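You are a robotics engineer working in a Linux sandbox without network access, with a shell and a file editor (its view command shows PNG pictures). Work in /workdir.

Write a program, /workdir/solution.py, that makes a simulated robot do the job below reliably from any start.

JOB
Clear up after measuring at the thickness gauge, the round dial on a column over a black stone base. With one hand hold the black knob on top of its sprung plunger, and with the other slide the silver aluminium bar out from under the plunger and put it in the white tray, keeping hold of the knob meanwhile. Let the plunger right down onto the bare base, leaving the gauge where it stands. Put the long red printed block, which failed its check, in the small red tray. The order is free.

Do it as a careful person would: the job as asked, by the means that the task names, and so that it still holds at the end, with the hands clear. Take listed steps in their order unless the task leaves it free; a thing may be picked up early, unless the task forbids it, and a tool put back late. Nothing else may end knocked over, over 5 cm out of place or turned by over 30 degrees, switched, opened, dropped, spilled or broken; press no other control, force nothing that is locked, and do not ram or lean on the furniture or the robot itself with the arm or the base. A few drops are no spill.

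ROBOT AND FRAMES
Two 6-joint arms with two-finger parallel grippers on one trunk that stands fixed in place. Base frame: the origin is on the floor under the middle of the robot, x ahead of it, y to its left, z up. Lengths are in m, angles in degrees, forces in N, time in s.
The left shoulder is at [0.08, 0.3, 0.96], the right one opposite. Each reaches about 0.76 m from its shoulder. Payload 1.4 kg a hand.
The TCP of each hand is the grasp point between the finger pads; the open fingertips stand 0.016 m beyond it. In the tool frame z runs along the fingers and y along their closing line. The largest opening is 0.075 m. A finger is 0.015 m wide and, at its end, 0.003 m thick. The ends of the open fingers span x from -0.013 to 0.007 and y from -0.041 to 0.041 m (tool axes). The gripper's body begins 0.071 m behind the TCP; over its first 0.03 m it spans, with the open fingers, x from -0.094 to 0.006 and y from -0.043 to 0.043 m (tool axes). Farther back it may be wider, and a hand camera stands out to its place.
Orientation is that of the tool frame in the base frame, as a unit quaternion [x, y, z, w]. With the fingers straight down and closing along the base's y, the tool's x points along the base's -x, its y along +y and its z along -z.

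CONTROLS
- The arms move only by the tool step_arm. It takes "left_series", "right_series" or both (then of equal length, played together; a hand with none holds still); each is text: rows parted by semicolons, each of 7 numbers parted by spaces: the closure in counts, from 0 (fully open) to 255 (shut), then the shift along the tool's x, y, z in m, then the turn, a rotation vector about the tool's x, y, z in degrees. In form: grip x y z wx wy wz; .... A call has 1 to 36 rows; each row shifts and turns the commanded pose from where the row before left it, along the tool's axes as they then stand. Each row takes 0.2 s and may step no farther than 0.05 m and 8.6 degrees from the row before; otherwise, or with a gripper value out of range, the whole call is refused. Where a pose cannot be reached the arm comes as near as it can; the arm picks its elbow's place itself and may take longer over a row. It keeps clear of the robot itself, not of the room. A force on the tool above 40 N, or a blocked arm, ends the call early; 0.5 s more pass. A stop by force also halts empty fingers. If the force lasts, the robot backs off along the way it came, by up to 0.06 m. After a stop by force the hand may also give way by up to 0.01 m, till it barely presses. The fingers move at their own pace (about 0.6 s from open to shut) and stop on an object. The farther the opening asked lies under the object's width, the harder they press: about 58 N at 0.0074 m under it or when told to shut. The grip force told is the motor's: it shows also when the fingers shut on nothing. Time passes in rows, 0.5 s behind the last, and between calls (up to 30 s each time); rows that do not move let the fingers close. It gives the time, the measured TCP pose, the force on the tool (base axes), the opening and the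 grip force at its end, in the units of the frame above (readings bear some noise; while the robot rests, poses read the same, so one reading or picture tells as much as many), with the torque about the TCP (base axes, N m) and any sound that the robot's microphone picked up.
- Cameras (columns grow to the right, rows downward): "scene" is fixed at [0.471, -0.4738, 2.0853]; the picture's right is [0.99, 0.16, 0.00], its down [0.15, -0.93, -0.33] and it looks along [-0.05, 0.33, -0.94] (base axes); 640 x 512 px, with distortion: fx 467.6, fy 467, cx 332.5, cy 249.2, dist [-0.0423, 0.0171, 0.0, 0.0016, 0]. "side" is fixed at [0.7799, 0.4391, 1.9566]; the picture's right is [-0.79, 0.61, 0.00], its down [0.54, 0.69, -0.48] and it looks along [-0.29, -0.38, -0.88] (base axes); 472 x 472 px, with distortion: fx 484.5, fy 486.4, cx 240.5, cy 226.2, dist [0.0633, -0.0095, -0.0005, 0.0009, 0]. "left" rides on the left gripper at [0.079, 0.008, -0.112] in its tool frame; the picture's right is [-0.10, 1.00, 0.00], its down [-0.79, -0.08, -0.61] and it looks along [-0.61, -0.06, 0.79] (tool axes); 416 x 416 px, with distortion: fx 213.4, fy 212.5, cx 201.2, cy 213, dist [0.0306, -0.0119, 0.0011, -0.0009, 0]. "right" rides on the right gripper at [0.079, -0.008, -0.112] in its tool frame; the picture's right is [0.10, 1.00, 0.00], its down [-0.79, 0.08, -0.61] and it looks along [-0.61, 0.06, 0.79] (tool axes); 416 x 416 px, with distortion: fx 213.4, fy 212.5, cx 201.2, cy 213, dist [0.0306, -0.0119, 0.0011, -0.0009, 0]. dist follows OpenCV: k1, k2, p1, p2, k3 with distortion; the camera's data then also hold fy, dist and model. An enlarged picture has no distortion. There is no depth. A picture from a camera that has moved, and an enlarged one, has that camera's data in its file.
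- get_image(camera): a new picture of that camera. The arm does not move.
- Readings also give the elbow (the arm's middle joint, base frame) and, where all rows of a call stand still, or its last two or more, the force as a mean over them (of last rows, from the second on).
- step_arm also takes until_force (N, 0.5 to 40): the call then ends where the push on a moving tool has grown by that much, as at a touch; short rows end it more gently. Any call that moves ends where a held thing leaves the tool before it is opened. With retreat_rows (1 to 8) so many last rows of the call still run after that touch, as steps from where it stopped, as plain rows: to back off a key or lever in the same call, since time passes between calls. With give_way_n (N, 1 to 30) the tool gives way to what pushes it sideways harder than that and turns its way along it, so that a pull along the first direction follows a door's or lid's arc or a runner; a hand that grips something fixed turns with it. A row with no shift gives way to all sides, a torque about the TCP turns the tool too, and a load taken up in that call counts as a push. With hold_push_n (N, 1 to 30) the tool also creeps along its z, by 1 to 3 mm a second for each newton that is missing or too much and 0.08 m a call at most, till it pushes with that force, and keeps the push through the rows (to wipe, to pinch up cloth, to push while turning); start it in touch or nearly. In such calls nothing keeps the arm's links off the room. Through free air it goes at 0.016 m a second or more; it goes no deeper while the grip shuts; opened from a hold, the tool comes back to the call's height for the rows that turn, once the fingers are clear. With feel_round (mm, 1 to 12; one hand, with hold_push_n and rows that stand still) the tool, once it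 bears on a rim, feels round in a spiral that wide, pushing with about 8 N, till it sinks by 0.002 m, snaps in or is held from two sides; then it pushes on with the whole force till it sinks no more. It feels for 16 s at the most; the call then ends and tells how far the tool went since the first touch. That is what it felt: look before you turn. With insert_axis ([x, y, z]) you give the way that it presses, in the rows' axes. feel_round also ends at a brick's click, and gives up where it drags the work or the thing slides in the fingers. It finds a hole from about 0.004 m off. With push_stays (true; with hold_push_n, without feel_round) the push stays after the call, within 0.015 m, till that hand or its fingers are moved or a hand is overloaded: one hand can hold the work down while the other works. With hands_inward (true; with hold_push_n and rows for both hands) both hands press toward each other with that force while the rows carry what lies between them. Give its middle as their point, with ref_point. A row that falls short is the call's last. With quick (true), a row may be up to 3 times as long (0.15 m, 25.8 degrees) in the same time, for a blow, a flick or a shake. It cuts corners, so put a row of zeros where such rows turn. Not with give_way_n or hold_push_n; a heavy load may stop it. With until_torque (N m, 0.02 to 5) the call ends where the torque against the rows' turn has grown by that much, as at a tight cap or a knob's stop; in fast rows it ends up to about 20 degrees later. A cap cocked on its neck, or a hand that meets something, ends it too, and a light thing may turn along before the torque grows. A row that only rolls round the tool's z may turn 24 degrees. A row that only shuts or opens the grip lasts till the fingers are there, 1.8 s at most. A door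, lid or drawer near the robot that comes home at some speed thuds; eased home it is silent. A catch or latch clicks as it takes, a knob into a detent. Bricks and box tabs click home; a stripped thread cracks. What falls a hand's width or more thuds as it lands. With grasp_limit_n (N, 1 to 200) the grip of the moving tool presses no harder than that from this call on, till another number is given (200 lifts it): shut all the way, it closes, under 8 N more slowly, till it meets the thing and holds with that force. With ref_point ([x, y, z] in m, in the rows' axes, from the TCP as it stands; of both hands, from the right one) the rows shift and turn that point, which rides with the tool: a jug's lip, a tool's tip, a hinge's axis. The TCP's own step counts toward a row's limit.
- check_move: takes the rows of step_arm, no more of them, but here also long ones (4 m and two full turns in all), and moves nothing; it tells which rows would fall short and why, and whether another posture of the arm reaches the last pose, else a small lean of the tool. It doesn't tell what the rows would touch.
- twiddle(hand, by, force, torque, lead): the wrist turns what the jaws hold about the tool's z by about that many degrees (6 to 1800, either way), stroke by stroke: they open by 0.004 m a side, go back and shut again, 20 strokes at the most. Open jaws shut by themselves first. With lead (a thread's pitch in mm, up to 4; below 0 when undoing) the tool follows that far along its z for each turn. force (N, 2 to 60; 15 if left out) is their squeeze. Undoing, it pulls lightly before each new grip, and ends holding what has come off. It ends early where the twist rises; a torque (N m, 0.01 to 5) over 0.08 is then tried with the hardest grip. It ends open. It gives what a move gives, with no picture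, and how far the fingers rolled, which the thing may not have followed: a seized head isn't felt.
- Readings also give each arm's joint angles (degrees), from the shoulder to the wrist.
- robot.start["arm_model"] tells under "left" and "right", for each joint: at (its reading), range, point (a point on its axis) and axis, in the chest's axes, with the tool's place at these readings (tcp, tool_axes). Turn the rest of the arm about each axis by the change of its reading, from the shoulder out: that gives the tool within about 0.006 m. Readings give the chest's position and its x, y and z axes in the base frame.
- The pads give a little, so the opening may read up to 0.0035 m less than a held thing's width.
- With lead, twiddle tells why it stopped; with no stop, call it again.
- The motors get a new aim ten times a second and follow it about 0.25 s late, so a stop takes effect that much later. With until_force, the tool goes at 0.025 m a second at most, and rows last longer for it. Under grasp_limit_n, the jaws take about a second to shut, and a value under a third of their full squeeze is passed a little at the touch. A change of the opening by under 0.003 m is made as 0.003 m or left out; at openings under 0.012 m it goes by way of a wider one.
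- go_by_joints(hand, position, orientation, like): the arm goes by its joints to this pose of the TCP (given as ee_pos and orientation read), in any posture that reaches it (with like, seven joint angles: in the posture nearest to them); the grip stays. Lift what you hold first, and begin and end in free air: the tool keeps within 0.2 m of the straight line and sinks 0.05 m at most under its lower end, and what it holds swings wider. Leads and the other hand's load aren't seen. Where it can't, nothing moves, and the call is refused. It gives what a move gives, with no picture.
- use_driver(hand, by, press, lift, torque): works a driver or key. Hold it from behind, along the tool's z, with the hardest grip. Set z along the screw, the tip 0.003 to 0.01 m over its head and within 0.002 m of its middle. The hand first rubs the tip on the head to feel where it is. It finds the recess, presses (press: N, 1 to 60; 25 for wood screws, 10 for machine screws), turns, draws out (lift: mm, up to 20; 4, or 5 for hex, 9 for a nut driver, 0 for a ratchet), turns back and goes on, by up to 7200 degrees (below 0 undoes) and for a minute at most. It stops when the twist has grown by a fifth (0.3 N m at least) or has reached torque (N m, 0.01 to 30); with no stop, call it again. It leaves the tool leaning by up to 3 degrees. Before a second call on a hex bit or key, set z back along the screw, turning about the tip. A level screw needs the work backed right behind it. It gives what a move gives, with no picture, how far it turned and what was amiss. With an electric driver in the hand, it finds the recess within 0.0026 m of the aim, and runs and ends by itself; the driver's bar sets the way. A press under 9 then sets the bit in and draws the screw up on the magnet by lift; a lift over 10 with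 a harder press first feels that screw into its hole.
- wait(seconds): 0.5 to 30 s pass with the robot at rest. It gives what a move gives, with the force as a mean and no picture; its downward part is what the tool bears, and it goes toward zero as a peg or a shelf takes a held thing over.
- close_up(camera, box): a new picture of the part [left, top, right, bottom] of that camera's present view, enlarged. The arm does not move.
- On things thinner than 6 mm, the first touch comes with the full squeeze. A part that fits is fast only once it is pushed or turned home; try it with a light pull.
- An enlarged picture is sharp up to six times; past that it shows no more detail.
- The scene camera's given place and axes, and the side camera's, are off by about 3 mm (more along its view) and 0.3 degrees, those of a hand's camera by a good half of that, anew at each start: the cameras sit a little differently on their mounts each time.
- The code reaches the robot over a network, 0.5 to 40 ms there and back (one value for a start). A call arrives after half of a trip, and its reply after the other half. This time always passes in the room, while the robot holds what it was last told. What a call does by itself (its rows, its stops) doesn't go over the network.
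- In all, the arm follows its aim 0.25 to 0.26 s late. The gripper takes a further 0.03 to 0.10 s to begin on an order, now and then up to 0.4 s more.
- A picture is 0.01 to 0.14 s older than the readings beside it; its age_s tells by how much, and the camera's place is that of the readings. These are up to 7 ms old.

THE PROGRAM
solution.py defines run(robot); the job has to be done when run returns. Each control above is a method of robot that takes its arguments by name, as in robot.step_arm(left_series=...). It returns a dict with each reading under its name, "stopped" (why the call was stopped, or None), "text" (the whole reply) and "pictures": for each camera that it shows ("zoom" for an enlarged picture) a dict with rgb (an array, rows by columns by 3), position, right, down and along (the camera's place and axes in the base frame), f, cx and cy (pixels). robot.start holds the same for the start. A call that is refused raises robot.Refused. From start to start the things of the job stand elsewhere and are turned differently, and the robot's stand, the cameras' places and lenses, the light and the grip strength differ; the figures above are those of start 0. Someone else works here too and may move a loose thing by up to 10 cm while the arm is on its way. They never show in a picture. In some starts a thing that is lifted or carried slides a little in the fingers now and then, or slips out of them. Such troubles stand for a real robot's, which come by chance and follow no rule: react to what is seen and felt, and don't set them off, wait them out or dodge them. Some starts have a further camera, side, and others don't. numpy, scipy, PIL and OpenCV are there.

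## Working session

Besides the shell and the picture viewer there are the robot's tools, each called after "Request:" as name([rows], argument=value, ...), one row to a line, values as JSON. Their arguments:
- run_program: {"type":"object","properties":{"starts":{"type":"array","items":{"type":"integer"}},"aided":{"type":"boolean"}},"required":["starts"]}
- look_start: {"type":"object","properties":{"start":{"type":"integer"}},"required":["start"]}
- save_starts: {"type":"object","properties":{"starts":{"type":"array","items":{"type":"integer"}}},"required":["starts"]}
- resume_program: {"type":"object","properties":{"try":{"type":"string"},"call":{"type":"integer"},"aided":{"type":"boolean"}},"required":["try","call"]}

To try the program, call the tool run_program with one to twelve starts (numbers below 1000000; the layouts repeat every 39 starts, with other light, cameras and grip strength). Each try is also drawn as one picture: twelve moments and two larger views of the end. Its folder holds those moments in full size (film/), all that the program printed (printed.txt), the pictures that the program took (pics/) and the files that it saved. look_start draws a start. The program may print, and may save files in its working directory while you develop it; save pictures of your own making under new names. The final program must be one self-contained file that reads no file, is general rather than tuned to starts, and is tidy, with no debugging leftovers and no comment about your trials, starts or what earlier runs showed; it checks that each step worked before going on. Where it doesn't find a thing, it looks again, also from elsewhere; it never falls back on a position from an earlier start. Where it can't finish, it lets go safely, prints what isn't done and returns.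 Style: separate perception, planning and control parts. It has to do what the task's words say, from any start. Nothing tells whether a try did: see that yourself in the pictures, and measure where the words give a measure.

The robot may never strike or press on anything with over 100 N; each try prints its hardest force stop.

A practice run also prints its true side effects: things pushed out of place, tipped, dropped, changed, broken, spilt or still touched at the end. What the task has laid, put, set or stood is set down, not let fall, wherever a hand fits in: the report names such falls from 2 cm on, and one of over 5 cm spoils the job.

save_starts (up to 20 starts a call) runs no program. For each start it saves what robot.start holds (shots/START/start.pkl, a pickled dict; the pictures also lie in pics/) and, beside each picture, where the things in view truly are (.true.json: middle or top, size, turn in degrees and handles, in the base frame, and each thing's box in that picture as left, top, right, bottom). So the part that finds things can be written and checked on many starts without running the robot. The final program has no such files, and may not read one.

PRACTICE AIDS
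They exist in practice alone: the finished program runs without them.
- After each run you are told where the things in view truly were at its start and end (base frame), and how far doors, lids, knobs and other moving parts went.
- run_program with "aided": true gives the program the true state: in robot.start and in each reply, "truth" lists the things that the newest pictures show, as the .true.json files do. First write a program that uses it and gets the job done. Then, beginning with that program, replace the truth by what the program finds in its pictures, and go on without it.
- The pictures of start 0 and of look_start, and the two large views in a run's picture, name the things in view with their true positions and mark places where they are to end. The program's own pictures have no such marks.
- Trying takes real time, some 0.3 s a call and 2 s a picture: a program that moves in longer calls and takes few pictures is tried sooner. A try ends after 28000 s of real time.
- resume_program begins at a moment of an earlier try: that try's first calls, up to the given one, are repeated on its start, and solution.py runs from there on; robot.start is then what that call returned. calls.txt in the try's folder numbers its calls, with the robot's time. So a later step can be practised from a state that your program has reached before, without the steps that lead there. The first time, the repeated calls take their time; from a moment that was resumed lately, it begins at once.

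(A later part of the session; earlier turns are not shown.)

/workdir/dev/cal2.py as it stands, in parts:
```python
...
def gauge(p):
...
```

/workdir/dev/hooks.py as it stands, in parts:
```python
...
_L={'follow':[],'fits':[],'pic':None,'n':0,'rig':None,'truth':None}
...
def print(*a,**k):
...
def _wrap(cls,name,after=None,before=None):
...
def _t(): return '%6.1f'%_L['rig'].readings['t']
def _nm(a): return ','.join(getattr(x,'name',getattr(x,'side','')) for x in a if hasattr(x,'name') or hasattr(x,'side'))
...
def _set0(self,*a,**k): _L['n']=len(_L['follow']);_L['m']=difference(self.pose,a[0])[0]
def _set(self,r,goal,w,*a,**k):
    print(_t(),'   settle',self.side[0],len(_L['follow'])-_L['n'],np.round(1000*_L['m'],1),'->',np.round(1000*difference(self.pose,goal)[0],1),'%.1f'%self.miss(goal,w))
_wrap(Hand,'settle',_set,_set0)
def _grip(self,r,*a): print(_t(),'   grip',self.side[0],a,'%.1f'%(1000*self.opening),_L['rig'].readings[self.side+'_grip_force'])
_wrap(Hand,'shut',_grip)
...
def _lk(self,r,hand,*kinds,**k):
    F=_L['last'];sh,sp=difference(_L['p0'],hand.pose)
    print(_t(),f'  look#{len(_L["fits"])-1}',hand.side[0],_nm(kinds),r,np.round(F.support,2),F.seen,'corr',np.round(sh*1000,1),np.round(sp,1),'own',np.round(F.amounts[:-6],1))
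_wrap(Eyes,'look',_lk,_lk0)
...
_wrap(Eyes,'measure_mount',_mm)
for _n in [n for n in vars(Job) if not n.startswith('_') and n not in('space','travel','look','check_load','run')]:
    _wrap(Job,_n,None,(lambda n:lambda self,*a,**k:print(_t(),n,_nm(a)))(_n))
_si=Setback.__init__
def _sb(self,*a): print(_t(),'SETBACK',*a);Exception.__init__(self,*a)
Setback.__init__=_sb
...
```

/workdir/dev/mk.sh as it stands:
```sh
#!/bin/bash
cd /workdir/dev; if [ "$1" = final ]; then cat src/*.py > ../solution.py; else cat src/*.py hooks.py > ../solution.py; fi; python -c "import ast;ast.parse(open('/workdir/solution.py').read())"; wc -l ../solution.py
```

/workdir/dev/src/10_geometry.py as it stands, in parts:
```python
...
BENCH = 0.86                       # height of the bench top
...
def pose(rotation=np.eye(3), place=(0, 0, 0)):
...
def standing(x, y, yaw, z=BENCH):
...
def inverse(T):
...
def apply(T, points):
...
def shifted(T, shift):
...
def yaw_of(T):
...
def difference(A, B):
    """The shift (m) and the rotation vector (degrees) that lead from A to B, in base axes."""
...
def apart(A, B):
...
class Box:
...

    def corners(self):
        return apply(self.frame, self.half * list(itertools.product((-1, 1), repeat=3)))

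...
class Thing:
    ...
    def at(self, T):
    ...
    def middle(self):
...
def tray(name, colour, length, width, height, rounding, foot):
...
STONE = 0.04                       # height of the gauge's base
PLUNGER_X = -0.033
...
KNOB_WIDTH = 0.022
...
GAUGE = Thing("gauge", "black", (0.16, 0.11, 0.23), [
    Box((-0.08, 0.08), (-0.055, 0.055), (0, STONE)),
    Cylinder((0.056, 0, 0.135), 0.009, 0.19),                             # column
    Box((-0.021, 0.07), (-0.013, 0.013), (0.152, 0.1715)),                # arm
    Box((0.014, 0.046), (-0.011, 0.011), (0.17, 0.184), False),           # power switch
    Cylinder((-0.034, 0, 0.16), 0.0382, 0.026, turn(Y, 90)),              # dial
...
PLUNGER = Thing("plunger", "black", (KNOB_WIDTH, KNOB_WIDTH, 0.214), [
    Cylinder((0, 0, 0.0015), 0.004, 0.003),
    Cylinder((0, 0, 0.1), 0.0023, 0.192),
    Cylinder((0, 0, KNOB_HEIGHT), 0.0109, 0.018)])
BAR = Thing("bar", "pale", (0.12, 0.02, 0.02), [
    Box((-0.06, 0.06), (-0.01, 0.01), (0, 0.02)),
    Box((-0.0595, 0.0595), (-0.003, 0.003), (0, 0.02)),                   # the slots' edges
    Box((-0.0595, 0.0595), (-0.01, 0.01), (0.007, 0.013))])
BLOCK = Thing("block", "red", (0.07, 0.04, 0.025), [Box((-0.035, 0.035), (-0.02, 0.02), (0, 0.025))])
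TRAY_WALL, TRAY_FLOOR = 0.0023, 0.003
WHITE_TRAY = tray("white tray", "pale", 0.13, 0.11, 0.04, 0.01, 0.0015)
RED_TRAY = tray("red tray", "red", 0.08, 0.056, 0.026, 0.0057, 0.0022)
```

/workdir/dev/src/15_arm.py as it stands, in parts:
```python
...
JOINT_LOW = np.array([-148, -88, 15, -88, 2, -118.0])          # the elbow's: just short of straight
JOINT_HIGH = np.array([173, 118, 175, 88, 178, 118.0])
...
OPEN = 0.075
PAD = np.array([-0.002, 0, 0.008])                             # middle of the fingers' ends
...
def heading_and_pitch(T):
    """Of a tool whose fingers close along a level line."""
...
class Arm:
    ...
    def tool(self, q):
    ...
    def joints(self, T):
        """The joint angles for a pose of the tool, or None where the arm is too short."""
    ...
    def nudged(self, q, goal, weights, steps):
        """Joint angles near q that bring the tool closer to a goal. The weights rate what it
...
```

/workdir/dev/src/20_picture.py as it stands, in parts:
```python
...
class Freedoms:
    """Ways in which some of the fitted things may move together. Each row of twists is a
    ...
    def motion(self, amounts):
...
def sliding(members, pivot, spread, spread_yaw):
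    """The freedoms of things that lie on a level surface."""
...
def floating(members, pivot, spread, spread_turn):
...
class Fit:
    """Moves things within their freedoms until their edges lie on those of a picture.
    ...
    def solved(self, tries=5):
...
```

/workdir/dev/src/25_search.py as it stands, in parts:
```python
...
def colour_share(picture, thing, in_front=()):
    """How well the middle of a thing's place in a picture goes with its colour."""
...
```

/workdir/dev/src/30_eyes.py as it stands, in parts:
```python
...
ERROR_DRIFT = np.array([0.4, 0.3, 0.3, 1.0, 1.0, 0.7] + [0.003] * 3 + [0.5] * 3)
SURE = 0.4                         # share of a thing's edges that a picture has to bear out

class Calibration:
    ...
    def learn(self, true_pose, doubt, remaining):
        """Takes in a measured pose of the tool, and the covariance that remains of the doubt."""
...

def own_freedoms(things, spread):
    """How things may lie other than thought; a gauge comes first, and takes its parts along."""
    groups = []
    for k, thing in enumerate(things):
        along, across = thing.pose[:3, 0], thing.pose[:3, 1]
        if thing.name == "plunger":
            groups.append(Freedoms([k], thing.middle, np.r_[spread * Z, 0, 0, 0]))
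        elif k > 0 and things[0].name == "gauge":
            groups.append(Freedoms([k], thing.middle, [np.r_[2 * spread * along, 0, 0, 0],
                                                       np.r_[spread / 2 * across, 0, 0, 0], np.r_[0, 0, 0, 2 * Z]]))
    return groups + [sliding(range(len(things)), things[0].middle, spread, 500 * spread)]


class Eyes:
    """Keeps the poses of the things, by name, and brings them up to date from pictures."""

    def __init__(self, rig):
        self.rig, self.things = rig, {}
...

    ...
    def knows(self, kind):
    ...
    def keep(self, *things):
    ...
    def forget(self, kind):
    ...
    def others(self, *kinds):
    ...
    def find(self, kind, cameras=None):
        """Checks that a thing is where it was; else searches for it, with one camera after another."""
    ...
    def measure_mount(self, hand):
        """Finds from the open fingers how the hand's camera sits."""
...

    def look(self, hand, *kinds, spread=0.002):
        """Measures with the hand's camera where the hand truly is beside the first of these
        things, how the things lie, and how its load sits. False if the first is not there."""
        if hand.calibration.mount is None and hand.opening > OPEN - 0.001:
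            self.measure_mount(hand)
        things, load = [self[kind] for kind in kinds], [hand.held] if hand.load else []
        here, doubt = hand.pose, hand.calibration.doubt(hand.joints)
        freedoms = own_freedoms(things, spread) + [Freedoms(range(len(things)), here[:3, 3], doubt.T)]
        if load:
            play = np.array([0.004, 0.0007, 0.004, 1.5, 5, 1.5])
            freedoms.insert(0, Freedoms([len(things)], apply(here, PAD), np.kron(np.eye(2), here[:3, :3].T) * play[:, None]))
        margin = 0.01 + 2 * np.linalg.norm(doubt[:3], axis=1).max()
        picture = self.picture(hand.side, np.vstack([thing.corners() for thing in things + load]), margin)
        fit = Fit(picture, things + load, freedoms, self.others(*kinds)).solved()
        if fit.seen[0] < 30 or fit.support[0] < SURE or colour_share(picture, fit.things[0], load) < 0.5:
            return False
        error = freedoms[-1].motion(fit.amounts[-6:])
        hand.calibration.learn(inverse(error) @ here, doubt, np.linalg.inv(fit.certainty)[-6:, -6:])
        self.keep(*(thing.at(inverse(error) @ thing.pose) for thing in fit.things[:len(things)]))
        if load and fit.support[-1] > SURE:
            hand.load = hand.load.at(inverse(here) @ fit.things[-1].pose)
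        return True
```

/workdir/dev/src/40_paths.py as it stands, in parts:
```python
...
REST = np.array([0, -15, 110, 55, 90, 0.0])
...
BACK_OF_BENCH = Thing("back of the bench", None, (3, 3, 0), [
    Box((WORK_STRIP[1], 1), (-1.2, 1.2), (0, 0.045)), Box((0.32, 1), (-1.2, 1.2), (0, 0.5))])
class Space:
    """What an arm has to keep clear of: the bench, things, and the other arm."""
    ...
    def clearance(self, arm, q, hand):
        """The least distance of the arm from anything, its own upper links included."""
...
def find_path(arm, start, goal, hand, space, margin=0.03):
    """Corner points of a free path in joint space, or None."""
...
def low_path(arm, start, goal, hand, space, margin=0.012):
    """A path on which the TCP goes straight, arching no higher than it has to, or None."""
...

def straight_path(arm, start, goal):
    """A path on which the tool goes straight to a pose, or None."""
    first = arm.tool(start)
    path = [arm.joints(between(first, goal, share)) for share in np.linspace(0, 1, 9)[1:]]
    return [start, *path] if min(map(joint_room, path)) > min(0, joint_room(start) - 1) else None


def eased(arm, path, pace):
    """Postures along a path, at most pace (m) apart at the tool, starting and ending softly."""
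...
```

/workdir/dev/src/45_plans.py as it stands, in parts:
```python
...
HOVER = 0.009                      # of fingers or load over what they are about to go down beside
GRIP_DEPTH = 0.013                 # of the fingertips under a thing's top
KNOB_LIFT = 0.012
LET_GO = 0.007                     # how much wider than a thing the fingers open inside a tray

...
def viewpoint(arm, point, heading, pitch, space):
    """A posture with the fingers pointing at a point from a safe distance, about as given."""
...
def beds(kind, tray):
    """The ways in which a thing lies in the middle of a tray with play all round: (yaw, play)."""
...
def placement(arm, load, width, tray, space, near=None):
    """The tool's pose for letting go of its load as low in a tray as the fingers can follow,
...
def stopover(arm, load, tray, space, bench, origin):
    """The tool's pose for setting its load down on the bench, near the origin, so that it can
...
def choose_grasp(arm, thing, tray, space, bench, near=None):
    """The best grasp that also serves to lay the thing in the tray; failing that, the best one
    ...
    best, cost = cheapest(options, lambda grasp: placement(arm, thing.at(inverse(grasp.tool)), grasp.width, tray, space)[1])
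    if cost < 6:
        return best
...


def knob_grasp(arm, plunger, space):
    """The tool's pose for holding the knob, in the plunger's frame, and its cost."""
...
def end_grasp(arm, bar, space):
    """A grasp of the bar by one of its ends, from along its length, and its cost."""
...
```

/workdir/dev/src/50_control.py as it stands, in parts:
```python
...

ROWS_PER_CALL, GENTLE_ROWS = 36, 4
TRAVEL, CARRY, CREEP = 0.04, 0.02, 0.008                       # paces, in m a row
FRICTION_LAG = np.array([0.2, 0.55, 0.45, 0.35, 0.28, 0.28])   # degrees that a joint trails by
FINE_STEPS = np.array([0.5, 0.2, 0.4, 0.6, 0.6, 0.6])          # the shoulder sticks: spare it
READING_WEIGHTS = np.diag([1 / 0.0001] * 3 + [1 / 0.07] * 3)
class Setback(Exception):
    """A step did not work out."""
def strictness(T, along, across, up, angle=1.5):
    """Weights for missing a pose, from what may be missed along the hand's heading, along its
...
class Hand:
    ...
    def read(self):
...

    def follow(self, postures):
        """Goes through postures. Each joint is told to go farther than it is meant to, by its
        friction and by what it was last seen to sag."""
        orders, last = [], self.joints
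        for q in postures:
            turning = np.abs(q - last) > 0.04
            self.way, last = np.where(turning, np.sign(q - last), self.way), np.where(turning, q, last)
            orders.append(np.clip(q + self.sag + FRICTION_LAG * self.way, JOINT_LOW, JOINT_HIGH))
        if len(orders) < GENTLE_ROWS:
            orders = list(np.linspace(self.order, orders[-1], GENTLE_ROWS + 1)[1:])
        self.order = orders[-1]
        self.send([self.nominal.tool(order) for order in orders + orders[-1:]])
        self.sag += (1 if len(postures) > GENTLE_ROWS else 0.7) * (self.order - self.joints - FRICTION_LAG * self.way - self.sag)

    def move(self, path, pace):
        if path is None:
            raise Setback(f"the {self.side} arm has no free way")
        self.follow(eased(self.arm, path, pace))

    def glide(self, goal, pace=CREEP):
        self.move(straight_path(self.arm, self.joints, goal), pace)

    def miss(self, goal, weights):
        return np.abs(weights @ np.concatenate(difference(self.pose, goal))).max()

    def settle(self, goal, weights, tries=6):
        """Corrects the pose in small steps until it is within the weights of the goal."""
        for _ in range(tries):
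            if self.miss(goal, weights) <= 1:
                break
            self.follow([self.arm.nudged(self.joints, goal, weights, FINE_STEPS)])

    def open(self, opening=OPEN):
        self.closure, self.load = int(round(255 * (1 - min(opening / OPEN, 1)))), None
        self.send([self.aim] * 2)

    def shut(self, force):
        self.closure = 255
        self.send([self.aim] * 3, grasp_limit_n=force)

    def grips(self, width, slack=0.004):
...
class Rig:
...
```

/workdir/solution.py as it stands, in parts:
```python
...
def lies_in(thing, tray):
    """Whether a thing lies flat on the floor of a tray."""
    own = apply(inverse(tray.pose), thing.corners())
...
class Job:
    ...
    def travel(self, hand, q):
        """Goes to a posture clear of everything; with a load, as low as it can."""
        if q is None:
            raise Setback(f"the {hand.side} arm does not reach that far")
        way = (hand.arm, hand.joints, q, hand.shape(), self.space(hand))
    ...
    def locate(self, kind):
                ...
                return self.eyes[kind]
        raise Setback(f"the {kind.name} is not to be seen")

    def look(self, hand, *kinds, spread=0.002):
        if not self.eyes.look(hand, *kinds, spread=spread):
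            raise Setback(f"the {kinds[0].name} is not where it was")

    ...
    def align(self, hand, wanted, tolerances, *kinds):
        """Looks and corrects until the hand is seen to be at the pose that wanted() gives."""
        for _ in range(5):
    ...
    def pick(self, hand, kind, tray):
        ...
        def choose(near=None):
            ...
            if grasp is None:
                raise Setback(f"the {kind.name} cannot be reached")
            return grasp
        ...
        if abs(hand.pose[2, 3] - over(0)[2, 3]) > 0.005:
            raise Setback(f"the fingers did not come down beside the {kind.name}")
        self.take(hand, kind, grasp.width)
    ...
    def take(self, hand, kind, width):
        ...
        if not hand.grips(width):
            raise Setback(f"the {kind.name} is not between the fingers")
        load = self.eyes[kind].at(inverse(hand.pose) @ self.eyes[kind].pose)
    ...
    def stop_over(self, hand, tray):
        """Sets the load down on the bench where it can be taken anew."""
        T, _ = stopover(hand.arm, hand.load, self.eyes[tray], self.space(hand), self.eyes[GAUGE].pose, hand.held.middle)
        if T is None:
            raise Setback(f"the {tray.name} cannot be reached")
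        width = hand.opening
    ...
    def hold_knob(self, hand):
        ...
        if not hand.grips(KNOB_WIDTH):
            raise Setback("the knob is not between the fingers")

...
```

```bash
cd /workdir/dev; export OMP_NUM_THREADS=1 OPENBLAS_NUM_THREADS=1; python - <<'EOF'
p='src/50_control.py';s=open(p).read()
s=s.replace("ROWS_PER_CALL, GENTLE_ROWS = 36, 4\n","ROWS_PER_CALL = 36\n")
s=s.replace('''TRAVEL, CARRY, CREEP = 0.04, 0.02, 0.008                       # paces, in m a row
FRICTION_LAG = np.array([0.2, 0.55, 0.45, 0.35, 0.28, 0.28])   # degrees that a joint trails by
''','''TRAVEL, CARRY, SLOW = 0.04, 0.025, 0.01                        # paces, in m a row
CREEP = 0.006                                                  # m between two readings
FRICTION_LAG = np.array([0.1, 0.55, 0.25, 0.2, 0.15, 0.15])    # degrees that a joint trails by
MOST_SAG = 3.0                                                 # degrees; bounds the push when blocked
''')
a=s.index('    def follow(');b=s.index('    def open(')
s=s[:a]+'''    def follow(self, postures):
        """Goes through postures. Each joint is told to go farther than it is meant to, by its
        friction and by what it has been seen to sag."""
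        orders, last = [], self.joints
        for q in postures:
            turning = np.abs(q - last) > 0.1
            self.way, last = np.where(turning, np.sign(q - last), self.way), np.where(turning, q, last)
            orders.append(np.clip(q + self.sag + FRICTION_LAG * self.way, JOINT_LOW, JOINT_HIGH))
        orders, self.order = [(self.order + orders[0]) / 2] + orders, orders[-1]
        self.send([self.nominal.tool(order) for order in orders])
        seen = self.order - self.joints - FRICTION_LAG * self.way
        self.sag = np.clip(self.sag + 0.7 * (seen - self.sag), -MOST_SAG, MOST_SAG)

    def move(self, path, pace):
        if path is None:
            raise Setback(f"the {self.side} arm has no free way")
        self.follow(eased(self.arm, path, pace))

    def glide(self, goal, pace=SLOW):
        self.move(straight_path(self.arm, self.joints, goal), pace)

    def miss(self, goal, weights):
        return np.abs(weights @ np.concatenate(difference(self.pose, goal))).max()

    def settle(self, goal, weights, tries=8):
        """Corrects the pose in small steps until it is within the weights of the goal."""
        for _ in range(tries):
            if self.miss(goal, weights) <= 1:
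                break
            self.follow([self.arm.nudged(self.joints, goal, weights, FINE_STEPS)])

    def creep(self, goal, weights, tries=4):
        """Goes straight to a goal in short steps, each of which makes up for the last one's miss."""
        distance, angle = apart(self.pose, goal)
        path = straight_path(self.arm, self.joints, goal, round(max(distance / CREEP, angle / 3, 1)))
        if path is None:
            raise Setback(f"the {self.side} arm does not reach that far")
        for last, q in zip(path, path[1:]):
            self.follow([self.arm.nudged(self.joints + q - last, self.arm.tool(q), weights, FINE_STEPS)])
        self.settle(goal, weights, tries)

'''+s[b:]
open(p,'w').write(s)

p='src/40_paths.py';s=open(p).read()
s=s.replace("def straight_path(arm, start, goal):","def straight_path(arm, start, goal, steps=8):").replace("np.linspace(0, 1, 9)[1:]","np.linspace(0, 1, steps + 1)[1:]")
s=s.replace('''def eased(''','''def way_out(arm, start, hand, space):
    """A short straight path that leads from among the things, upward if nothing is in the way."""
    T = arm.tool(start)
    back = np.cross(Z, T[:3, 1])

    def room(path):
        return sum(min(space.clearance(arm, q, hand), 0.015) for q in path)

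    shifts = (0.035 * Z, 0.035 * Z + 0.012 * back, -0.05 * T[:3, 2], 0.05 * back + 0.005 * Z)
    paths = [straight_path(arm, start, shifted(T, shift)) for shift in shifts]
    return max(filter(None, paths), key=room, default=None)


def eased(''')
open(p,'w').write(s)

p='src/30_eyes.py';s=open(p).read()
a=s.index('def own_freedoms');b=s.index('class Eyes')
s=s[:a]+'''def own_freedoms(things, spread):
    """How things may lie other than thought. The first stands on the bench; the others lie on
    or in it, and go along with it."""
    groups = []
    for k, thing in enumerate(things[1:], 1):
        along, across = thing.pose[:3, 0], thing.pose[:3, 1]
        if thing.name == "plunger":
            groups.append(Freedoms([k], thing.middle, np.r_[2 * spread * Z, 0, 0, 0]))
        elif things[0].name == "gauge":
            groups.append(Freedoms([k], thing.middle, [np.r_[2 * spread * along, 0, 0, 0],
                                                       np.r_[spread / 2 * across, 0, 0, 0], np.r_[0, 0, 0, 2 * Z]]))
        else:
            groups.append(floating([k], thing.middle, 2 * spread, 1500 * spread))
    return groups + [sliding(range(len(things)), things[0].middle, spread, 500 * spread)]


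'''+s[b:]
a=s.index('    def look(')
s=s[:a]+'''    def look(self, hand, *kinds, spread=0.002):
        """Measures with the hand's camera where the hand truly is beside these things, how they
        lie, and how its load sits. Gives those of them that the picture bears out."""
        if hand.calibration.mount is None and hand.opening > OPEN - 0.001:
            self.measure_mount(hand)
        things, load = [self[kind] for kind in kinds], [hand.held] if hand.load else []
        here, doubt = hand.pose, hand.calibration.doubt(hand.joints)
        freedoms = own_freedoms(things, spread) + [Freedoms(range(len(things)), here[:3, 3], doubt.T)]
        if load:
            play = np.kron(np.eye(2), here[:3, :3].T) * PLAY_IN_GRIP[:, None]
            freedoms.insert(0, Freedoms([len(things)], apply(here, PAD), play))
        margin = 0.01 + 2 * np.linalg.norm(doubt[:3], axis=1).max()
        picture = self.picture(hand.side, np.vstack([thing.corners() for thing in things + load]), margin)
        fit = Fit(picture, things + load, freedoms, self.others(*kinds)).solved()
        if fit.seen[0] < 30 or fit.support[0] < SURE or colour_share(picture, fit.things[0], load) < 0.5:
            return []
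        error = freedoms[-1].motion(fit.amounts[-6:])
        hand.calibration.learn(inverse(error) @ here, doubt, np.linalg.inv(fit.certainty)[-6:, -6:])
        seen = [k for k in range(len(things)) if fit.support[k] > SURE]
        self.keep(*(fit.things[k].at(inverse(error) @ fit.things[k].pose) for k in seen))
        if load and fit.support[-1] > SURE:
            hand.load = hand.load.at(inverse(here) @ fit.things[-1].pose)
        return [kinds[k] for k in seen]


'''
s=s.replace("SURE = 0.4 ","PLAY_IN_GRIP = np.array([0.005, 0.0007, 0.005, 1.5, 7, 1.5])   # of a held thing, in the tool's axes\nSURE = 0.4 ")
open(p,'w').write(s)

p='src/10_geometry.py';s=open(p).read()
s=s.replace('''    def corners(self):
        return apply(self.pose, np.vstack''','''    def resting(self, z=BENCH):
        """The thing as it would lie on a level surface right under it."""
        return self.at(standing(*self.middle[:2], yaw_of(self.pose), z))

    def corners(self):
        return apply(self.pose, np.vstack''')
open(p,'w').write(s)
EOF
cat > src/60_job.py <<'EOF'
# ======================================================================================
# Control: the skills
# ======================================================================================

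FIRM_GRIP, KNOB_GRIP = 40, 20      # N


def lies_in(thing, tray):
    """Whether a thing lies flat on the floor of a tray."""
    own = apply(inverse(tray.pose), thing.corners())
    return (np.abs(own[:, :2]) < tray.size[:2] / 2 + 0.002).all() and own[:, 2].max() < thing.size[2] + 0.009


def backed(T, distance):
    """A pose of the tool moved level, against its heading."""
    return shifted(T, distance * np.cross(Z, T[:3, 1]))


class Worker:
    """What one hand can do with the help of the eyes."""

    def __init__(self, hand, eyes):
        self.hand, self.eyes = hand, eyes
        self.width = None          # of what it holds

    # ---- getting about

    def space(self, *ignored):
        things = self.eyes.others(*ignored)
        if self.eyes.knows(GAUGE):
            things.append(BACK_OF_BENCH.at(self.eyes[GAUGE].pose))
        return Space(things, self.eyes.rig.other(self.hand).spheres())

    def travel(self, q):
        """Goes to a posture clear of everything; with a load, as low as it can."""
        hand = self.hand
        if q is None:
            raise Setback(f"the {hand.side} arm does not reach that far")
        way = (hand.arm, hand.joints, q, hand.shape(), self.space())
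        if hand.load:
            hand.move(low_path(*way) or find_path(*way, 0.012), CARRY)
            self.check_load()
        else:
            hand.move(find_path(*way) or find_path(*way, 0.012), TRAVEL)

    def withdraw(self):
        hand, space = self.hand, self.space()
        if space.clearance(hand.arm, hand.joints, hand.shape()) < 0.02:
            hand.move(way_out(hand.arm, hand.joints, hand.shape(), space), SLOW)

    def park(self, swing=0):
        self.travel(REST + (swing, 0, 0, 0, 0, 0))

    # ---- looking

    def locate(self, kind):
        """Finds a thing from above; if need be, with the arm out of the way."""
        for swing in (None, 0, -45):
            if swing is not None:
                self.park(swing)
            if self.eyes.find(kind):
                return
        raise Setback(f"the {kind.name} is not to be seen")

    def look(self, *kinds, spread=0.002):
        seen = self.eyes.look(self.hand, *kinds, spread=spread)
        if not seen:
            raise Setback(f"the {kinds[0].name} is not where it was")
        return seen

    def view(self, point, heading, pitch, *kinds):
        """Looks at things from a distance."""
        self.travel(viewpoint(self.hand.arm, point, heading, pitch, self.space()))
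        return self.look(*kinds, spread=0.003)

    def align(self, wanted, tolerances, *kinds):
        """Looks and corrects until the hand is seen to be at the pose that wanted() gives."""
        hand = self.hand
        for _ in range(6):
            goal = wanted()
            weights = strictness(goal, *tolerances)
            if max(np.divide(apart(hand.pose, goal), (CREEP, 3))) > 1:
                hand.creep(goal, weights, 0)
            hand.settle(goal, 1.3 * weights)
            self.look(*kinds, spread=0.001)
            if hand.miss(wanted(), weights) <= 1:
                return
        if hand.miss(wanted(), weights) > 2:
            raise Setback(f"the {hand.side} hand does not line up with the {kinds[0].name}")

    # ---- picking and placing

    def take(self, kind, width):
        hand = self.hand
        hand.shut(FIRM_GRIP)
        if not hand.grips(width):
            raise Setback(f"the {kind.name} is not between the fingers")
        load = self.eyes[kind].at(inverse(hand.pose) @ self.eyes[kind].pose)
        hand.load, self.width = load.at(shifted(load.pose, -load.middle[1] * Y)), width
        self.eyes.forget(kind)

    def check_load(self):
        if not self.hand.grips(self.width):
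            raise Setback(f"the {self.hand.load.name} has slipped out of the fingers")

    def let_go(self, level, room=LET_GO):
        """Opens the fingers; the load comes to lie at the given height."""
        self.check_load()
        self.eyes.keep(self.hand.held.resting(level))
        self.hand.open(self.width + room)

    def pick(self, kind, tray):
        """Takes a thing off the bench, in a way that serves for the tray."""
        hand, eyes = self.hand, self.eyes

        def choose(near=None):
            grasp = choose_grasp(hand.arm, eyes[kind], eyes[tray], self.space(kind), eyes[GAUGE].pose, near)
            if grasp is None:
                raise Setback(f"the {kind.name} cannot be reached")
            return grasp

        def over(height):
            return shifted(eyes[kind].pose @ grasp.tool, height * Z)

        grasp = choose()
        hand.open()
        self.view(eyes[kind].middle, *heading_and_pitch(over(0)), kind)
        grasp = choose(near=over(0))
        hand.open(grasp.opening)
        self.travel(hand.arm.joints(over(GRIP_DEPTH + 1.5 * HOVER)))
        self.look(kind)
        across = np.clip((grasp.opening - grasp.width) / 6, 0.0008, 0.002)
        self.align(lambda: over(GRIP_DEPTH + HOVER), (0.003, across, 0.003), kind)
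        hand.creep(over(0), strictness(over(0), 0.003, 1.5 * across, 0.002))
        if hand.pose[2, 3] > over(0.005)[2, 3]:
            raise Setback(f"the fingers did not come down beside the {kind.name}")
        self.take(kind, grasp.width)
        hand.glide(shifted(hand.pose, 0.025 * Z))

    def lay(self, tray):
        """Lays the load in a tray; False if it is not held in a way that serves for that."""
        hand, eyes = self.hand, self.eyes

        def plan(near=None):
            return placement(hand.arm, hand.load, self.width, eyes[tray], self.space(), near)

        def over(height):
            nonlocal goal
            goal, _ = plan(goal)
            if goal is None:
                raise Setback(f"the {hand.load.name} cannot be laid in the {tray.name}")
            underside = hand.load.at(goal @ hand.load.pose).corners()[:, 2].min()
            return shifted(goal, (BENCH + tray.size[2] + height - underside) * Z)

        goal, cost = plan()
        if cost > AWKWARD:
            return False
        self.travel(hand.arm.joints(over(1.7 * HOVER)))
        self.look(tray, spread=0.003)
        play = min(max(play for _, play in beds(hand.load, eyes[tray])), 0.006)
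        self.align(lambda: over(HOVER), (play / 2.5, play / 2, 0.003), tray)
        self.check_load()
        hand.creep(goal, strictness(goal, play / 2, play / 1.5, 0.003), 3)
        if hand.pose[2, 3] > goal[2, 3] + 0.006:
            raise Setback(f"the {hand.load.name} did not go down into the {tray.name}")
        self.let_go(BENCH + TRAY_FLOOR)
        hand.creep(shifted(hand.pose, 0.03 * Z), strictness(goal, 0.003, 0.002, 0.005), 0)
        return True

    def stop_over(self, tray):
        """Sets the load down on the bench where it can be taken anew."""
        hand = self.hand
        T, _ = stopover(hand.arm, hand.load, self.eyes[tray], self.space(), self.eyes[GAUGE].pose, hand.held.middle)
        if T is None:
            raise Setback(f"the {tray.name} cannot be reached")
        self.travel(hand.arm.joints(shifted(T, 0.025 * Z)))
        self.set_down()

    def set_down(self):
        """Lowers the load onto the bench right under it, and lets go."""
        hand = self.hand
        goal = shifted(hand.pose, (BENCH - 0.005 - hand.held.corners()[:, 2].min()) * Z)
        hand.creep(goal, strictness(goal, 0.004, 0.004, 0.003), 1)
        self.let_go(BENCH, 0.02)
        self.withdraw()

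    def sees_inside(self, kind, tray):
        return kind in self.look(tray, kind) and lies_in(self.eyes[kind], self.eyes[tray])

    def recover(self):
        """After a setback: lets the fingers go if they hold nothing, and gets clear of things."""
        hand = self.hand
        if hand.closure == 255 and not (hand.load and hand.grips(self.width)):
            if hand.load:
                self.eyes.keep(hand.held.resting())
            hand.open(hand.opening + 0.02)
        self.withdraw()

    def put(self, kind, tray):
        """One go at getting a thing into a tray, from wherever it is now."""
        for _ in range(3):
            self.locate(tray)
            if not self.hand.load:
                self.locate(kind)
                self.pick(kind, tray)
            if self.lay(tray):
                if self.sees_inside(kind, tray):
                    return
                break
            self.stop_over(tray)
        raise Setback(f"the {kind.name} does not lie in the {tray.name}")

    # ---- the gauge

    def hold_knob(self):
        hand, eyes = self.hand, self.eyes

        def knob(back=0.0):
            T = eyes[PLUNGER].pose @ grip
            return shifted(T, -back * T[:3, 2])

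        grip, _ = knob_grasp(hand.arm, eyes[PLUNGER], self.space(PLUNGER))
        if grip is None:
            raise Setback("the knob cannot be reached")
        hand.open()
        self.view(eyes[GAUGE].middle + 0.02 * Z, heading_and_pitch(knob())[0], 42, GAUGE, PLUNGER, BAR)
        self.travel(hand.arm.joints(knob(0.045)))
        self.look(GAUGE, PLUNGER)
        hand.glide(knob())
        self.look(GAUGE, PLUNGER)
        self.align(knob, (0.003, 0.001, 0.002), GAUGE, PLUNGER)
        hand.shut(KNOB_GRIP)
        if not hand.grips(KNOB_WIDTH):
            raise Setback("the knob is not between the fingers")
        self.knob_pose, self.plunger = hand.pose, eyes[PLUNGER]

    def move_plunger(self, height, tries):
        """Brings the plunger's foot to a height over the base."""
        hand = self.hand
        goal = shifted(self.knob_pose, (BENCH + STONE + height - self.plunger.pose[2, 3]) * Z)
        hand.creep(goal, strictness(goal, 0.002, 0.0015, 0.002), tries)
        self.eyes.keep(self.plunger.at(shifted(self.plunger.pose, (hand.pose[2, 3] - self.knob_pose[2, 3]) * Z)))

    def reach_for_bar(self):
        """Brings the open fingers round the end of the bar on the gauge."""
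        hand, eyes = self.hand, self.eyes

        def choose():
            grasp, _ = end_grasp(hand.arm, eyes[BAR], self.space(BAR))
            if grasp is None:
                raise Setback("the bar cannot be reached")
            return grasp

        def end():
            return eyes[BAR].pose @ grasp.tool

        grasp = choose()
        hand.open()
        self.view(end()[:3, 3], *heading_and_pitch(end()), GAUGE, BAR, PLUNGER)
        grasp = choose()
        hand.open(grasp.opening)
        self.travel(hand.arm.joints(shifted(backed(end(), 0.035), 0.008 * Z)))
        self.look(GAUGE, BAR, PLUNGER)
        self.align(end, (0.002, 0.0015, 0.002), GAUGE, BAR, PLUNGER)
        return grasp

    def slide_bar_out(self, grasp):
        """Draws the bar part of the way, takes it nearer to its middle and draws it clear."""
        hand, eyes = self.hand, self.eyes
        start = eyes[BAR].pose @ grasp.tool
        weights = strictness(start, 0.003, 0.002, 0.002)
        self.take(BAR, grasp.width)
        hand.creep(shifted(backed(start, 0.031), 0.002 * Z), weights, 2)
        self.let_go(BENCH + STONE, grasp.opening - grasp.width)
        hand.creep(start, weights, 0)
        self.look(GAUGE, BAR, PLUNGER)
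        hand.settle(start, weights)
        self.take(BAR, grasp.width)
        hand.creep(shifted(backed(start, 0.036), 0.004 * Z), weights, 0)
        hand.glide(shifted(backed(start, 0.06), 0.016 * Z))


# ======================================================================================
# The job
# ======================================================================================

def persist(worker, step, *arguments, tries=4):
    """Carries out a step, anew after each setback."""
    for remaining in reversed(range(tries)):
        try:
            return step(*arguments)
        except Setback:
            worker.recover()
            if not remaining:
                raise


class Job:
    def __init__(self, robot):
        self.rig = Rig(robot)
        self.eyes = Eyes(self.rig)
        self.left, self.right = (Worker(self.rig.hands[side], self.eyes) for side in ("left", "right"))

    def run(self):
        left, right = self.left, self.right
        for hand in self.rig.hands.values():
            hand.move([hand.joints, REST + (hand.joints[0], 0, 0, 0, 0, 0)], TRAVEL)
        right.locate(GAUGE)
        right.locate(BLOCK)
        right.locate(RED_TRAY)
        left.locate(WHITE_TRAY)
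        try:
            persist(right, right.put, BLOCK, RED_TRAY)
        except Setback as setback:
            print("Not done: the block:", setback)
        persist(right, right.hold_knob)
        grasp = persist(left, left.reach_for_bar)
        right.move_plunger(BAR.size[2] + KNOB_LIFT, 4)
        left.slide_bar_out(grasp)
        persist(left, left.put, BAR, WHITE_TRAY)
        left.park()
        right.move_plunger(-0.004, 2)
        right.hand.open()
        self.eyes.keep(PLUNGER.at(self.eyes[GAUGE].pose @ standing(PLUNGER_X, 0, 0, STONE)))
        right.hand.glide(shifted(right.hand.pose, -0.05 * right.hand.pose[:3, 2]))
        right.park()


def run(robot):
    Job(robot).run()
EOF
python - <<'EOF'
p='/workdir/dev/src/45_plans.py';s=open(p).read()
s=s.replace("LET_GO = 0.007 ","AWKWARD = 6                        # cost above which a way of laying a thing down is given up\nLET_GO = 0.007 ").replace("if cost < 6:","if cost < AWKWARD:")
open(p,'w').write(s)
p='/workdir/dev/hooks.py';s=open(p).read()
s=s.replace("for _n in [n for n in vars(Job) if not n.startswith('_') and n not in('space','travel','look','check_load','run')]:\n    _wrap(Job,_n,None,(lambda n:lambda self,*a,**k:print(_t(),n,_nm(a)))(_n))","for _n in [n for n in vars(Worker) if not n.startswith('_') and n not in('space','travel','look','check_load','run')]:\n    _wrap(Worker,_n,None,(lambda n:lambda self,*a,**k:print(_t(),n,self.hand.side[0],_nm(a)))(_n))")
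s=s.replace("_nm(kinds),r,","_nm(kinds),len(r),")
s=s.replace("def _sb(self,*a): print(_t(),'SETBACK',*a);","def _sb(self,*a): print(_t(),'SETBACK',*a);_print(_t(),str(a[0])[:90]);")
s=s.replace("def _grip(self","""def _cr0(self,goal,*a,**k): _L['c']=(len(_L['follow']),self.pose[:3,3],goal)
def _cr(self,r,goal,*a,**k):
    n,p,g=_L['c'];d=g[:3,3]-p;d/=np.linalg.norm(d)+1e-9;P=np.array([self.arm.tool(f[3])[:3,3]-p for f in _L['follow'][n:]]);off=P-np.outer(P@d,d)
    print(_t(),'   creep',self.side[0],len(P),'len %.0f'%(1000*np.linalg.norm(g[:3,3]-p)),'off',np.round(1000*np.linalg.norm(off,axis=1),1),'F',_L['rig'].readings[self.side+'_contact_force'])
_wrap(Hand,'creep',_cr,_cr0)
def _grip(self""")
s=s.replace("def _set(self,r,goal,w,*a,**k):\n    print(","def _set(self,r,goal,w,*a,**k):\n    if len(_L['follow'])>_L['n']: print(")
open(p,'w').write(s)
EOF
./mk.sh
```

```text
1808 ../solution.py
```

Request:
run_program(starts=[8,0,3,12], aided=true)

```text
start 8: the program ran to its end; ended at 231 s after 232 calls; force stops 0; side effects: none; picture: runs/010_start8/film.png
truly, at the start (base frame, m): thickness gauge lifting knob middle [0.497, 0.03, 1.087], slid to 0.0195 (shut 0.0, open 0.04); profile offcut middle [0.502, 0.04, 0.91], turned -90.0 degrees; flake tray middle [0.586, 0.23, 0.88], turned -61.0 degrees; rough printed block middle [0.529, -0.163, 0.872], turned 106.0 degrees; red parts tray middle [0.586, -0.379, 0.873], turned -69.0 degrees; thickness gauge middle [0.53, 0.03, 0.975], turned -90.0 degrees; thickness gauge zero button middle [0.48, 0.03, 1.003], slid to -0.0 (shut 0.0, open 0.003); assembly bench prints drawer middle [0.646, -0.42, 0.745], slid to 0.0 (shut 0.0, open 0.33); assembly bench fittings drawer middle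 [0.646, 0.13, 0.745], slid to 0.0 (shut 0.0, open 0.33); thickness gauge power switch middle [0.56, 0.03, 1.037], turned to -12.0 degrees (shut -12.0, open 12.0); printed gear middle [0.76, 0.32, 0.869], turned -90.0 degrees; ribbon roll middle [0.78, -0.29, 0.881], turned -90.0 degrees; battery cell middle [0.765, -0.41, 0.869], turned -90.0 degrees; ribbon roll middle [0.78, -0.2, 0.881], turned -90.0 degrees; printed knob middle [0.75, -0.12, 0.871], turned -90.0 degrees; printed housing middle [0.78, 0.41, 0.869], turned -90.0 degrees
truly, at the end (base frame, m): thickness gauge lifting knob middle [0.497, 0.03, 1.067], slid to -0.0 (shut 0.0, open 0.04); profile offcut middle [0.587, 0.227, 0.874], turned -1.0 degrees; flake tray middle [0.586, 0.23, 0.88], turned -61.0 degrees; rough printed block middle [0.598, -0.368, 0.876], turned 12.0 degrees; red parts tray middle [0.596, -0.368, 0.873], turned -77.0 degrees; thickness gauge zero button middle [0.481, 0.03, 1.003], slid to -0.0 (shut 0.0, open 0.003); thickness gauge power switch middle [0.56, 0.03, 1.037], turned to -12.0 degrees (shut -12.0, open 12.0); thickness gauge middle [0.53, 0.03, 0.975], turned -90.0 degrees; assembly bench prints drawer middle [0.646, -0.42, 0.745], slid to 0.0 (shut 0.0, open 0.33); assembly bench fittings drawer middle [0.646, 0.13, 0.745], slid to 0.0 (shut 0.0, open 0.33); printed gear middle [0.76, 0.32, 0.869], turned -90.0 degrees
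truly, parts that move: thickness gauge lifting knob slides from 0 (shut) to 40 (open) mm: 19.5 at the start, -0 to 33.5 on the way, -0 at the end; thickness gauge zero button slides from 0 (shut) to 3 (open) mm: -0 at the start, -0 to -0 on the way, -0 at the end; assembly bench prints drawer slides from 0 (shut) to 330 (open) mm: 0 at the start, 0 to 0 on the way, 0 at the end; assembly bench fittings drawer slides from 0 (shut) to 330 (open) mm: 0 at the start, 0 to 0 on the way, 0 at the end; thickness gauge power switch turns from -12 (shut) to 12 (open) degrees: -12 at the start, -12 to -12 on the way, -12 at the end; second printed roller bearing slides from 0 (shut) to 6 (open) mm: 0 at the start, 0 to 0 on the way, 0 at the end; first printed roller bearing slides from 0 (shut) to 6 (open) mm: 0 at the start, 0 to 0 on the way, 0 at the end; third printed roller bearing slides from 0 (shut) to 6 (open) mm: 0 at the start, 0 to 0 on the way, 0 at the end
  46.2 the block did not go down into the red tray
  70.8 the block did not go down into the red tray
  94.2 the red tray is not where it was
 124.9 the fingers did not come down beside the block

start 0: the program ran to its end; ended at 178 s after 155 calls; force stops 0; side effects: none; picture: runs/010_start0/film.png
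truly, at the start (base frame, m): thickness gauge lifting knob middle [0.497, -0.02, 1.087], slid to 0.0195 (shut 0.0, open 0.04); profile offcut middle [0.502, -0.01, 0.91], turned -90.0 degrees; flake tray middle [0.555, 0.307, 0.88], turned 165.0 degrees; rough printed block middle [0.493, -0.326, 0.872], turned -7.0 degrees; red parts tray middle [0.586, -0.488, 0.873], turned 111.0 degrees; thickness gauge middle [0.53, -0.02, 0.975], turned -90.0 degrees; assembly bench prints drawer middle [0.646, -0.47, 0.745], slid to 0.0 (shut 0.0, open 0.33); thickness gauge power switch middle [0.56, -0.02, 1.037], turned to -12.0 degrees (shut -12.0, open 12.0); assembly bench fittings drawer middle [0.646, 0.08, 0.745], slid to 0.0 (shut 0.0, open 0.33); printed gear middle [0.76, 0.27, 0.869], turned -90.0 degrees; printed knob middle [0.75, -0.17, 0.871], turned -90.0 degrees; ribbon roll middle [0.78, -0.34, 0.881], turned -90.0 degrees; ribbon roll middle [0.78, -0.25, 0.881], turned -90.0 degrees; printed housing middle [0.78, 0.36, 0.869], turned -90.0 degrees; battery cell middle [0.765, -0.46, 0.869], turned -90.0 degrees; first printed roller bearing middle [0.79, 0.18, 0.879], slid to 0.0 (shut 0.0, open 0.006)
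truly, at the end (base frame, m): thickness gauge lifting knob middle [0.497, -0.02, 1.067], slid to -0.0 (shut 0.0, open 0.04); profile offcut middle [0.554, 0.313, 0.874], turned 35.0 degrees; flake tray middle [0.549, 0.306, 0.88], turned 163.0 degrees; rough printed block middle [0.588, -0.488, 0.876], turned 16.0 degrees; red parts tray middle [0.587, -0.488, 0.873], turned 109.0 degrees; thickness gauge zero button middle [0.48, -0.02, 1.003], slid to -0.0 (shut 0.0, open 0.003); thickness gauge middle [0.53, -0.02, 0.975], turned -90.0 degrees; thickness gauge power switch middle [0.56, -0.02, 1.037], turned to -12.0 degrees (shut -12.0, open 12.0); assembly bench prints drawer middle [0.646, -0.47, 0.745], slid to 0.0 (shut 0.0, open 0.33); printed gear middle [0.76, 0.27, 0.869], turned -90.0 degrees
truly, parts that move: thickness gauge lifting knob slides from 0 (shut) to 40 (open) mm: 19.5 at the start, -0 to 33.4 on the way, -0 at the end; assembly bench prints drawer slides from 0 (shut) to 330 (open) mm: 0 at the start, 0 to 0 on the way, 0 at the end; thickness gauge power switch turns from -12 (shut) to 12 (open) degrees: -12 at the start, -12 to -12 on the way, -12 at the end; assembly bench fittings drawer slides from 0 (shut) to 330 (open) mm: 0 at the start, 0 to 0 on the way, 0 at the end; first printed roller bearing slides from 0 (shut) to 6 (open) mm: 0 at the start, 0 to 0 on the way, 0 at the end; thickness gauge zero button slides from 0 (shut) to 3 (open) mm: -0 at the start, -0 to -0 on the way, -0 at the end; second printed roller bearing slides from 0 (shut) to 6 (open) mm: 0 at the start, 0 to 0 on the way, 0 at the end; third printed roller bearing slides from 0 (shut) to 6 (open) mm: 0 at the start, 0 to 0 on the way, 0 at the end
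  19.9 the block is not where it was

start 3: the program ran to its end; ended at 187 s after 194 calls; force stops 0; side effects: gauge plunger is still touched; profile is still touched; picture: runs/010_start3/film.png
truly, at the start (base frame, m): thickness gauge lifting knob middle [0.497, -0.02, 1.087], slid to 0.0195 (shut 0.0, open 0.04); profile offcut middle [0.502, -0.01, 0.91], turned -90.0 degrees; flake tray middle [0.552, 0.258, 0.88], turned -61.0 degrees; rough printed block middle [0.674, -0.244, 0.872], turned -173.0 degrees; red parts tray middle [0.532, -0.374, 0.873], turned 4.0 degrees; thickness gauge middle [0.53, -0.02, 0.975], turned -90.0 degrees; thickness gauge zero button middle [0.48, -0.02, 1.003], slid to -0.0 (shut 0.0, open 0.003); assembly bench prints drawer middle [0.646, -0.47, 0.745], slid to 0.0 (shut 0.0, open 0.33); assembly bench fittings drawer middle [0.646, 0.08, 0.745], slid to 0.0 (shut 0.0, open 0.33); thickness gauge power switch middle [0.56, -0.02, 1.037], turned to -12.0 degrees (shut -12.0, open 12.0); printed gear middle [0.76, 0.27, 0.869], turned -90.0 degrees; printed knob middle [0.75, -0.17, 0.871], turned -90.0 degrees; ribbon roll middle [0.78, -0.34, 0.881], turned -90.0 degrees; ribbon roll middle [0.78, -0.25, 0.881], turned -90.0 degrees; printed housing middle [0.78, 0.36, 0.869], turned -90.0 degrees; battery cell middle [0.765, -0.46, 0.869], turned -90.0 degrees
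truly, at the end (base frame, m): thickness gauge lifting knob middle [0.497, -0.02, 1.1], slid to 0.033 (shut 0.0, open 0.04); profile offcut middle [0.501, 0.076, 0.96], turned -90.0 degrees; flake tray middle [0.552, 0.258, 0.88], turned -61.0 degrees; rough printed block middle [0.593, -0.43, 0.876], turned 99.0 degrees; red parts tray middle [0.593, -0.429, 0.873], turned 7.0 degrees; thickness gauge power switch middle [0.56, -0.02, 1.037], turned to -12.0 degrees (shut -12.0, open 12.0); thickness gauge middle [0.53, -0.02, 0.975], turned -90.0 degrees; assembly bench fittings drawer middle [0.646, 0.08, 0.745], slid to 0.0 (shut 0.0, open 0.33); printed bracket middle [0.75, 0.02, 0.877], turned -90.0 degrees; second printed roller bearing middle [0.78, 0.09, 0.879], slid to 0.0 (shut 0.0, open 0.006); printed roller middle [0.78, 0.09, 0.868], turned -90.0 degrees; first printed roller bearing middle [0.79, 0.18, 0.879], slid to 0.0 (shut 0.0, open 0.006); printed roller middle [0.79, 0.18, 0.868], turned -90.0 degrees; printed gear middle [0.76, 0.27, 0.869], turned -90.0 degrees; third printed roller bearing middle [0.84, 0.135, 0.879], slid to 0.0 (shut 0.0, open 0.006); printed roller middle [0.84, 0.135, 0.868], turned -90.0 degrees
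truly, parts that move: thickness gauge lifting knob slides from 0 (shut) to 40 (open) mm: 19.5 at the start, 19.5 to 33 on the way, 33 at the end; thickness gauge zero button slides from 0 (shut) to 3 (open) mm: -0 at the start, -0 to -0 on the way, -0 at the end; assembly bench prints drawer slides from 0 (shut) to 330 (open) mm: 0 at the start, 0 to 0 on the way, 0 at the end; assembly bench fittings drawer slides from 0 (shut) to 330 (open) mm: 0 at the start, 0 to 0 on the way, 0 at the end; thickness gauge power switch turns from -12 (shut) to 12 (open) degrees: -12 at the start, -12 to -12 on the way, -12 at the end; second printed roller bearing slides from 0 (shut) to 6 (open) mm: 0 at the start, 0 to 0 on the way, 0 at the end; first printed roller bearing slides from 0 (shut) to 6 (open) mm: 0 at the start, 0 to 0 on the way, 0 at the end; third printed roller bearing slides from 0 (shut) to 6 (open) mm: 0 at the start, 0 to 0 on the way, 0 at the end
  18.5 the block is not where it was
  42.5 the right arm does not reach that far
  72.2 the right hand does not line up with the red tray
 162.3 the white tray cannot be reached
 170.0 the white tray cannot be reached
 170.0 the white tray cannot be reached
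 170.0 the white tray cannot be reached
CRASH Setback('the white tray cannot be reached')

start 12: the program ran to its end; ended at 156 s after 139 calls; force stops 0; side effects: none; picture: runs/010_start12/film.png
truly, at the start (base frame, m): thickness gauge lifting knob middle [0.497, 0.03, 1.087], slid to 0.0195 (shut 0.0, open 0.04); profile offcut middle [0.502, 0.04, 0.91], turned -90.0 degrees; flake tray middle [0.637, 0.346, 0.88], turned -78.0 degrees; rough printed block middle [0.545, -0.214, 0.872], turned -180.0 degrees; red parts tray middle [0.541, -0.359, 0.873], turned -6.0 degrees; thickness gauge middle [0.53, 0.03, 0.975], turned -90.0 degrees; assembly bench prints drawer middle [0.646, -0.42, 0.745], slid to 0.0 (shut 0.0, open 0.33); assembly bench fittings drawer middle [0.646, 0.13, 0.745], slid to 0.0 (shut 0.0, open 0.33); thickness gauge power switch middle [0.56, 0.03, 1.037], turned to -12.0 degrees (shut -12.0, open 12.0); printed gear middle [0.76, 0.32, 0.869], turned -90.0 degrees; ribbon roll middle [0.78, -0.29, 0.881], turned -90.0 degrees; battery cell middle [0.765, -0.41, 0.869], turned -90.0 degrees; ribbon roll middle [0.78, -0.2, 0.881], turned -90.0 degrees; second printed housing brass insert middle [0.78, 0.41, 0.881], slid to 0.0 (shut 0.0, open 0.006); printed housing middle [0.78, 0.41, 0.869], turned -90.0 degrees; printed knob middle [0.75, -0.12, 0.871], turned -90.0 degrees
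truly, at the end (base frame, m): thickness gauge lifting knob middle [0.497, 0.03, 1.067], slid to -0.0 (shut 0.0, open 0.04); profile offcut middle [0.637, 0.343, 0.874], turned -20.0 degrees; flake tray middle [0.637, 0.346, 0.88], turned -78.0 degrees; rough printed block middle [0.542, -0.359, 0.876], turned 85.0 degrees; red parts tray middle [0.541, -0.36, 0.873], turned -5.0 degrees; thickness gauge power switch middle [0.56, 0.03, 1.037], turned to -12.0 degrees (shut -12.0, open 12.0); thickness gauge middle [0.53, 0.03, 0.975], turned -90.0 degrees; assembly bench prints drawer middle [0.646, -0.42, 0.745], slid to 0.0 (shut 0.0, open 0.33); assembly bench fittings drawer middle [0.646, 0.13, 0.745], slid to 0.0 (shut 0.0, open 0.33); printed gear middle [0.76, 0.32, 0.869], turned -90.0 degrees
truly, parts that move: thickness gauge lifting knob slides from 0 (shut) to 40 (open) mm: 19.5 at the start, -0 to 32.3 on the way, -0 at the end; assembly bench prints drawer slides from 0 (shut) to 330 (open) mm: 0 at the start, 0 to 0 on the way, 0 at the end; assembly bench fittings drawer slides from 0 (shut) to 330 (open) mm: 0 at the start, 0 to 0 on the way, 0 at the end; thickness gauge power switch turns from -12 (shut) to 12 (open) degrees: -12 at the start, -12 to -12 on the way, -12 at the end; second printed housing brass insert slides from 0 (shut) to 6 (open) mm: 0 at the start, 0 to 0 on the way, 0 at the end; thickness gauge zero button slides from 0 (shut) to 3 (open) mm: -0 at the start, -0 to -0 on the way, -0 at the end; second printed roller bearing slides from 0 (shut) to 6 (open) mm: 0 at the start, 0 to 0 on the way, 0 at the end; first printed roller bearing slides from 0 (shut) to 6 (open) mm: 0 at the start, 0 to 0 on the way, 0 at the end
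```

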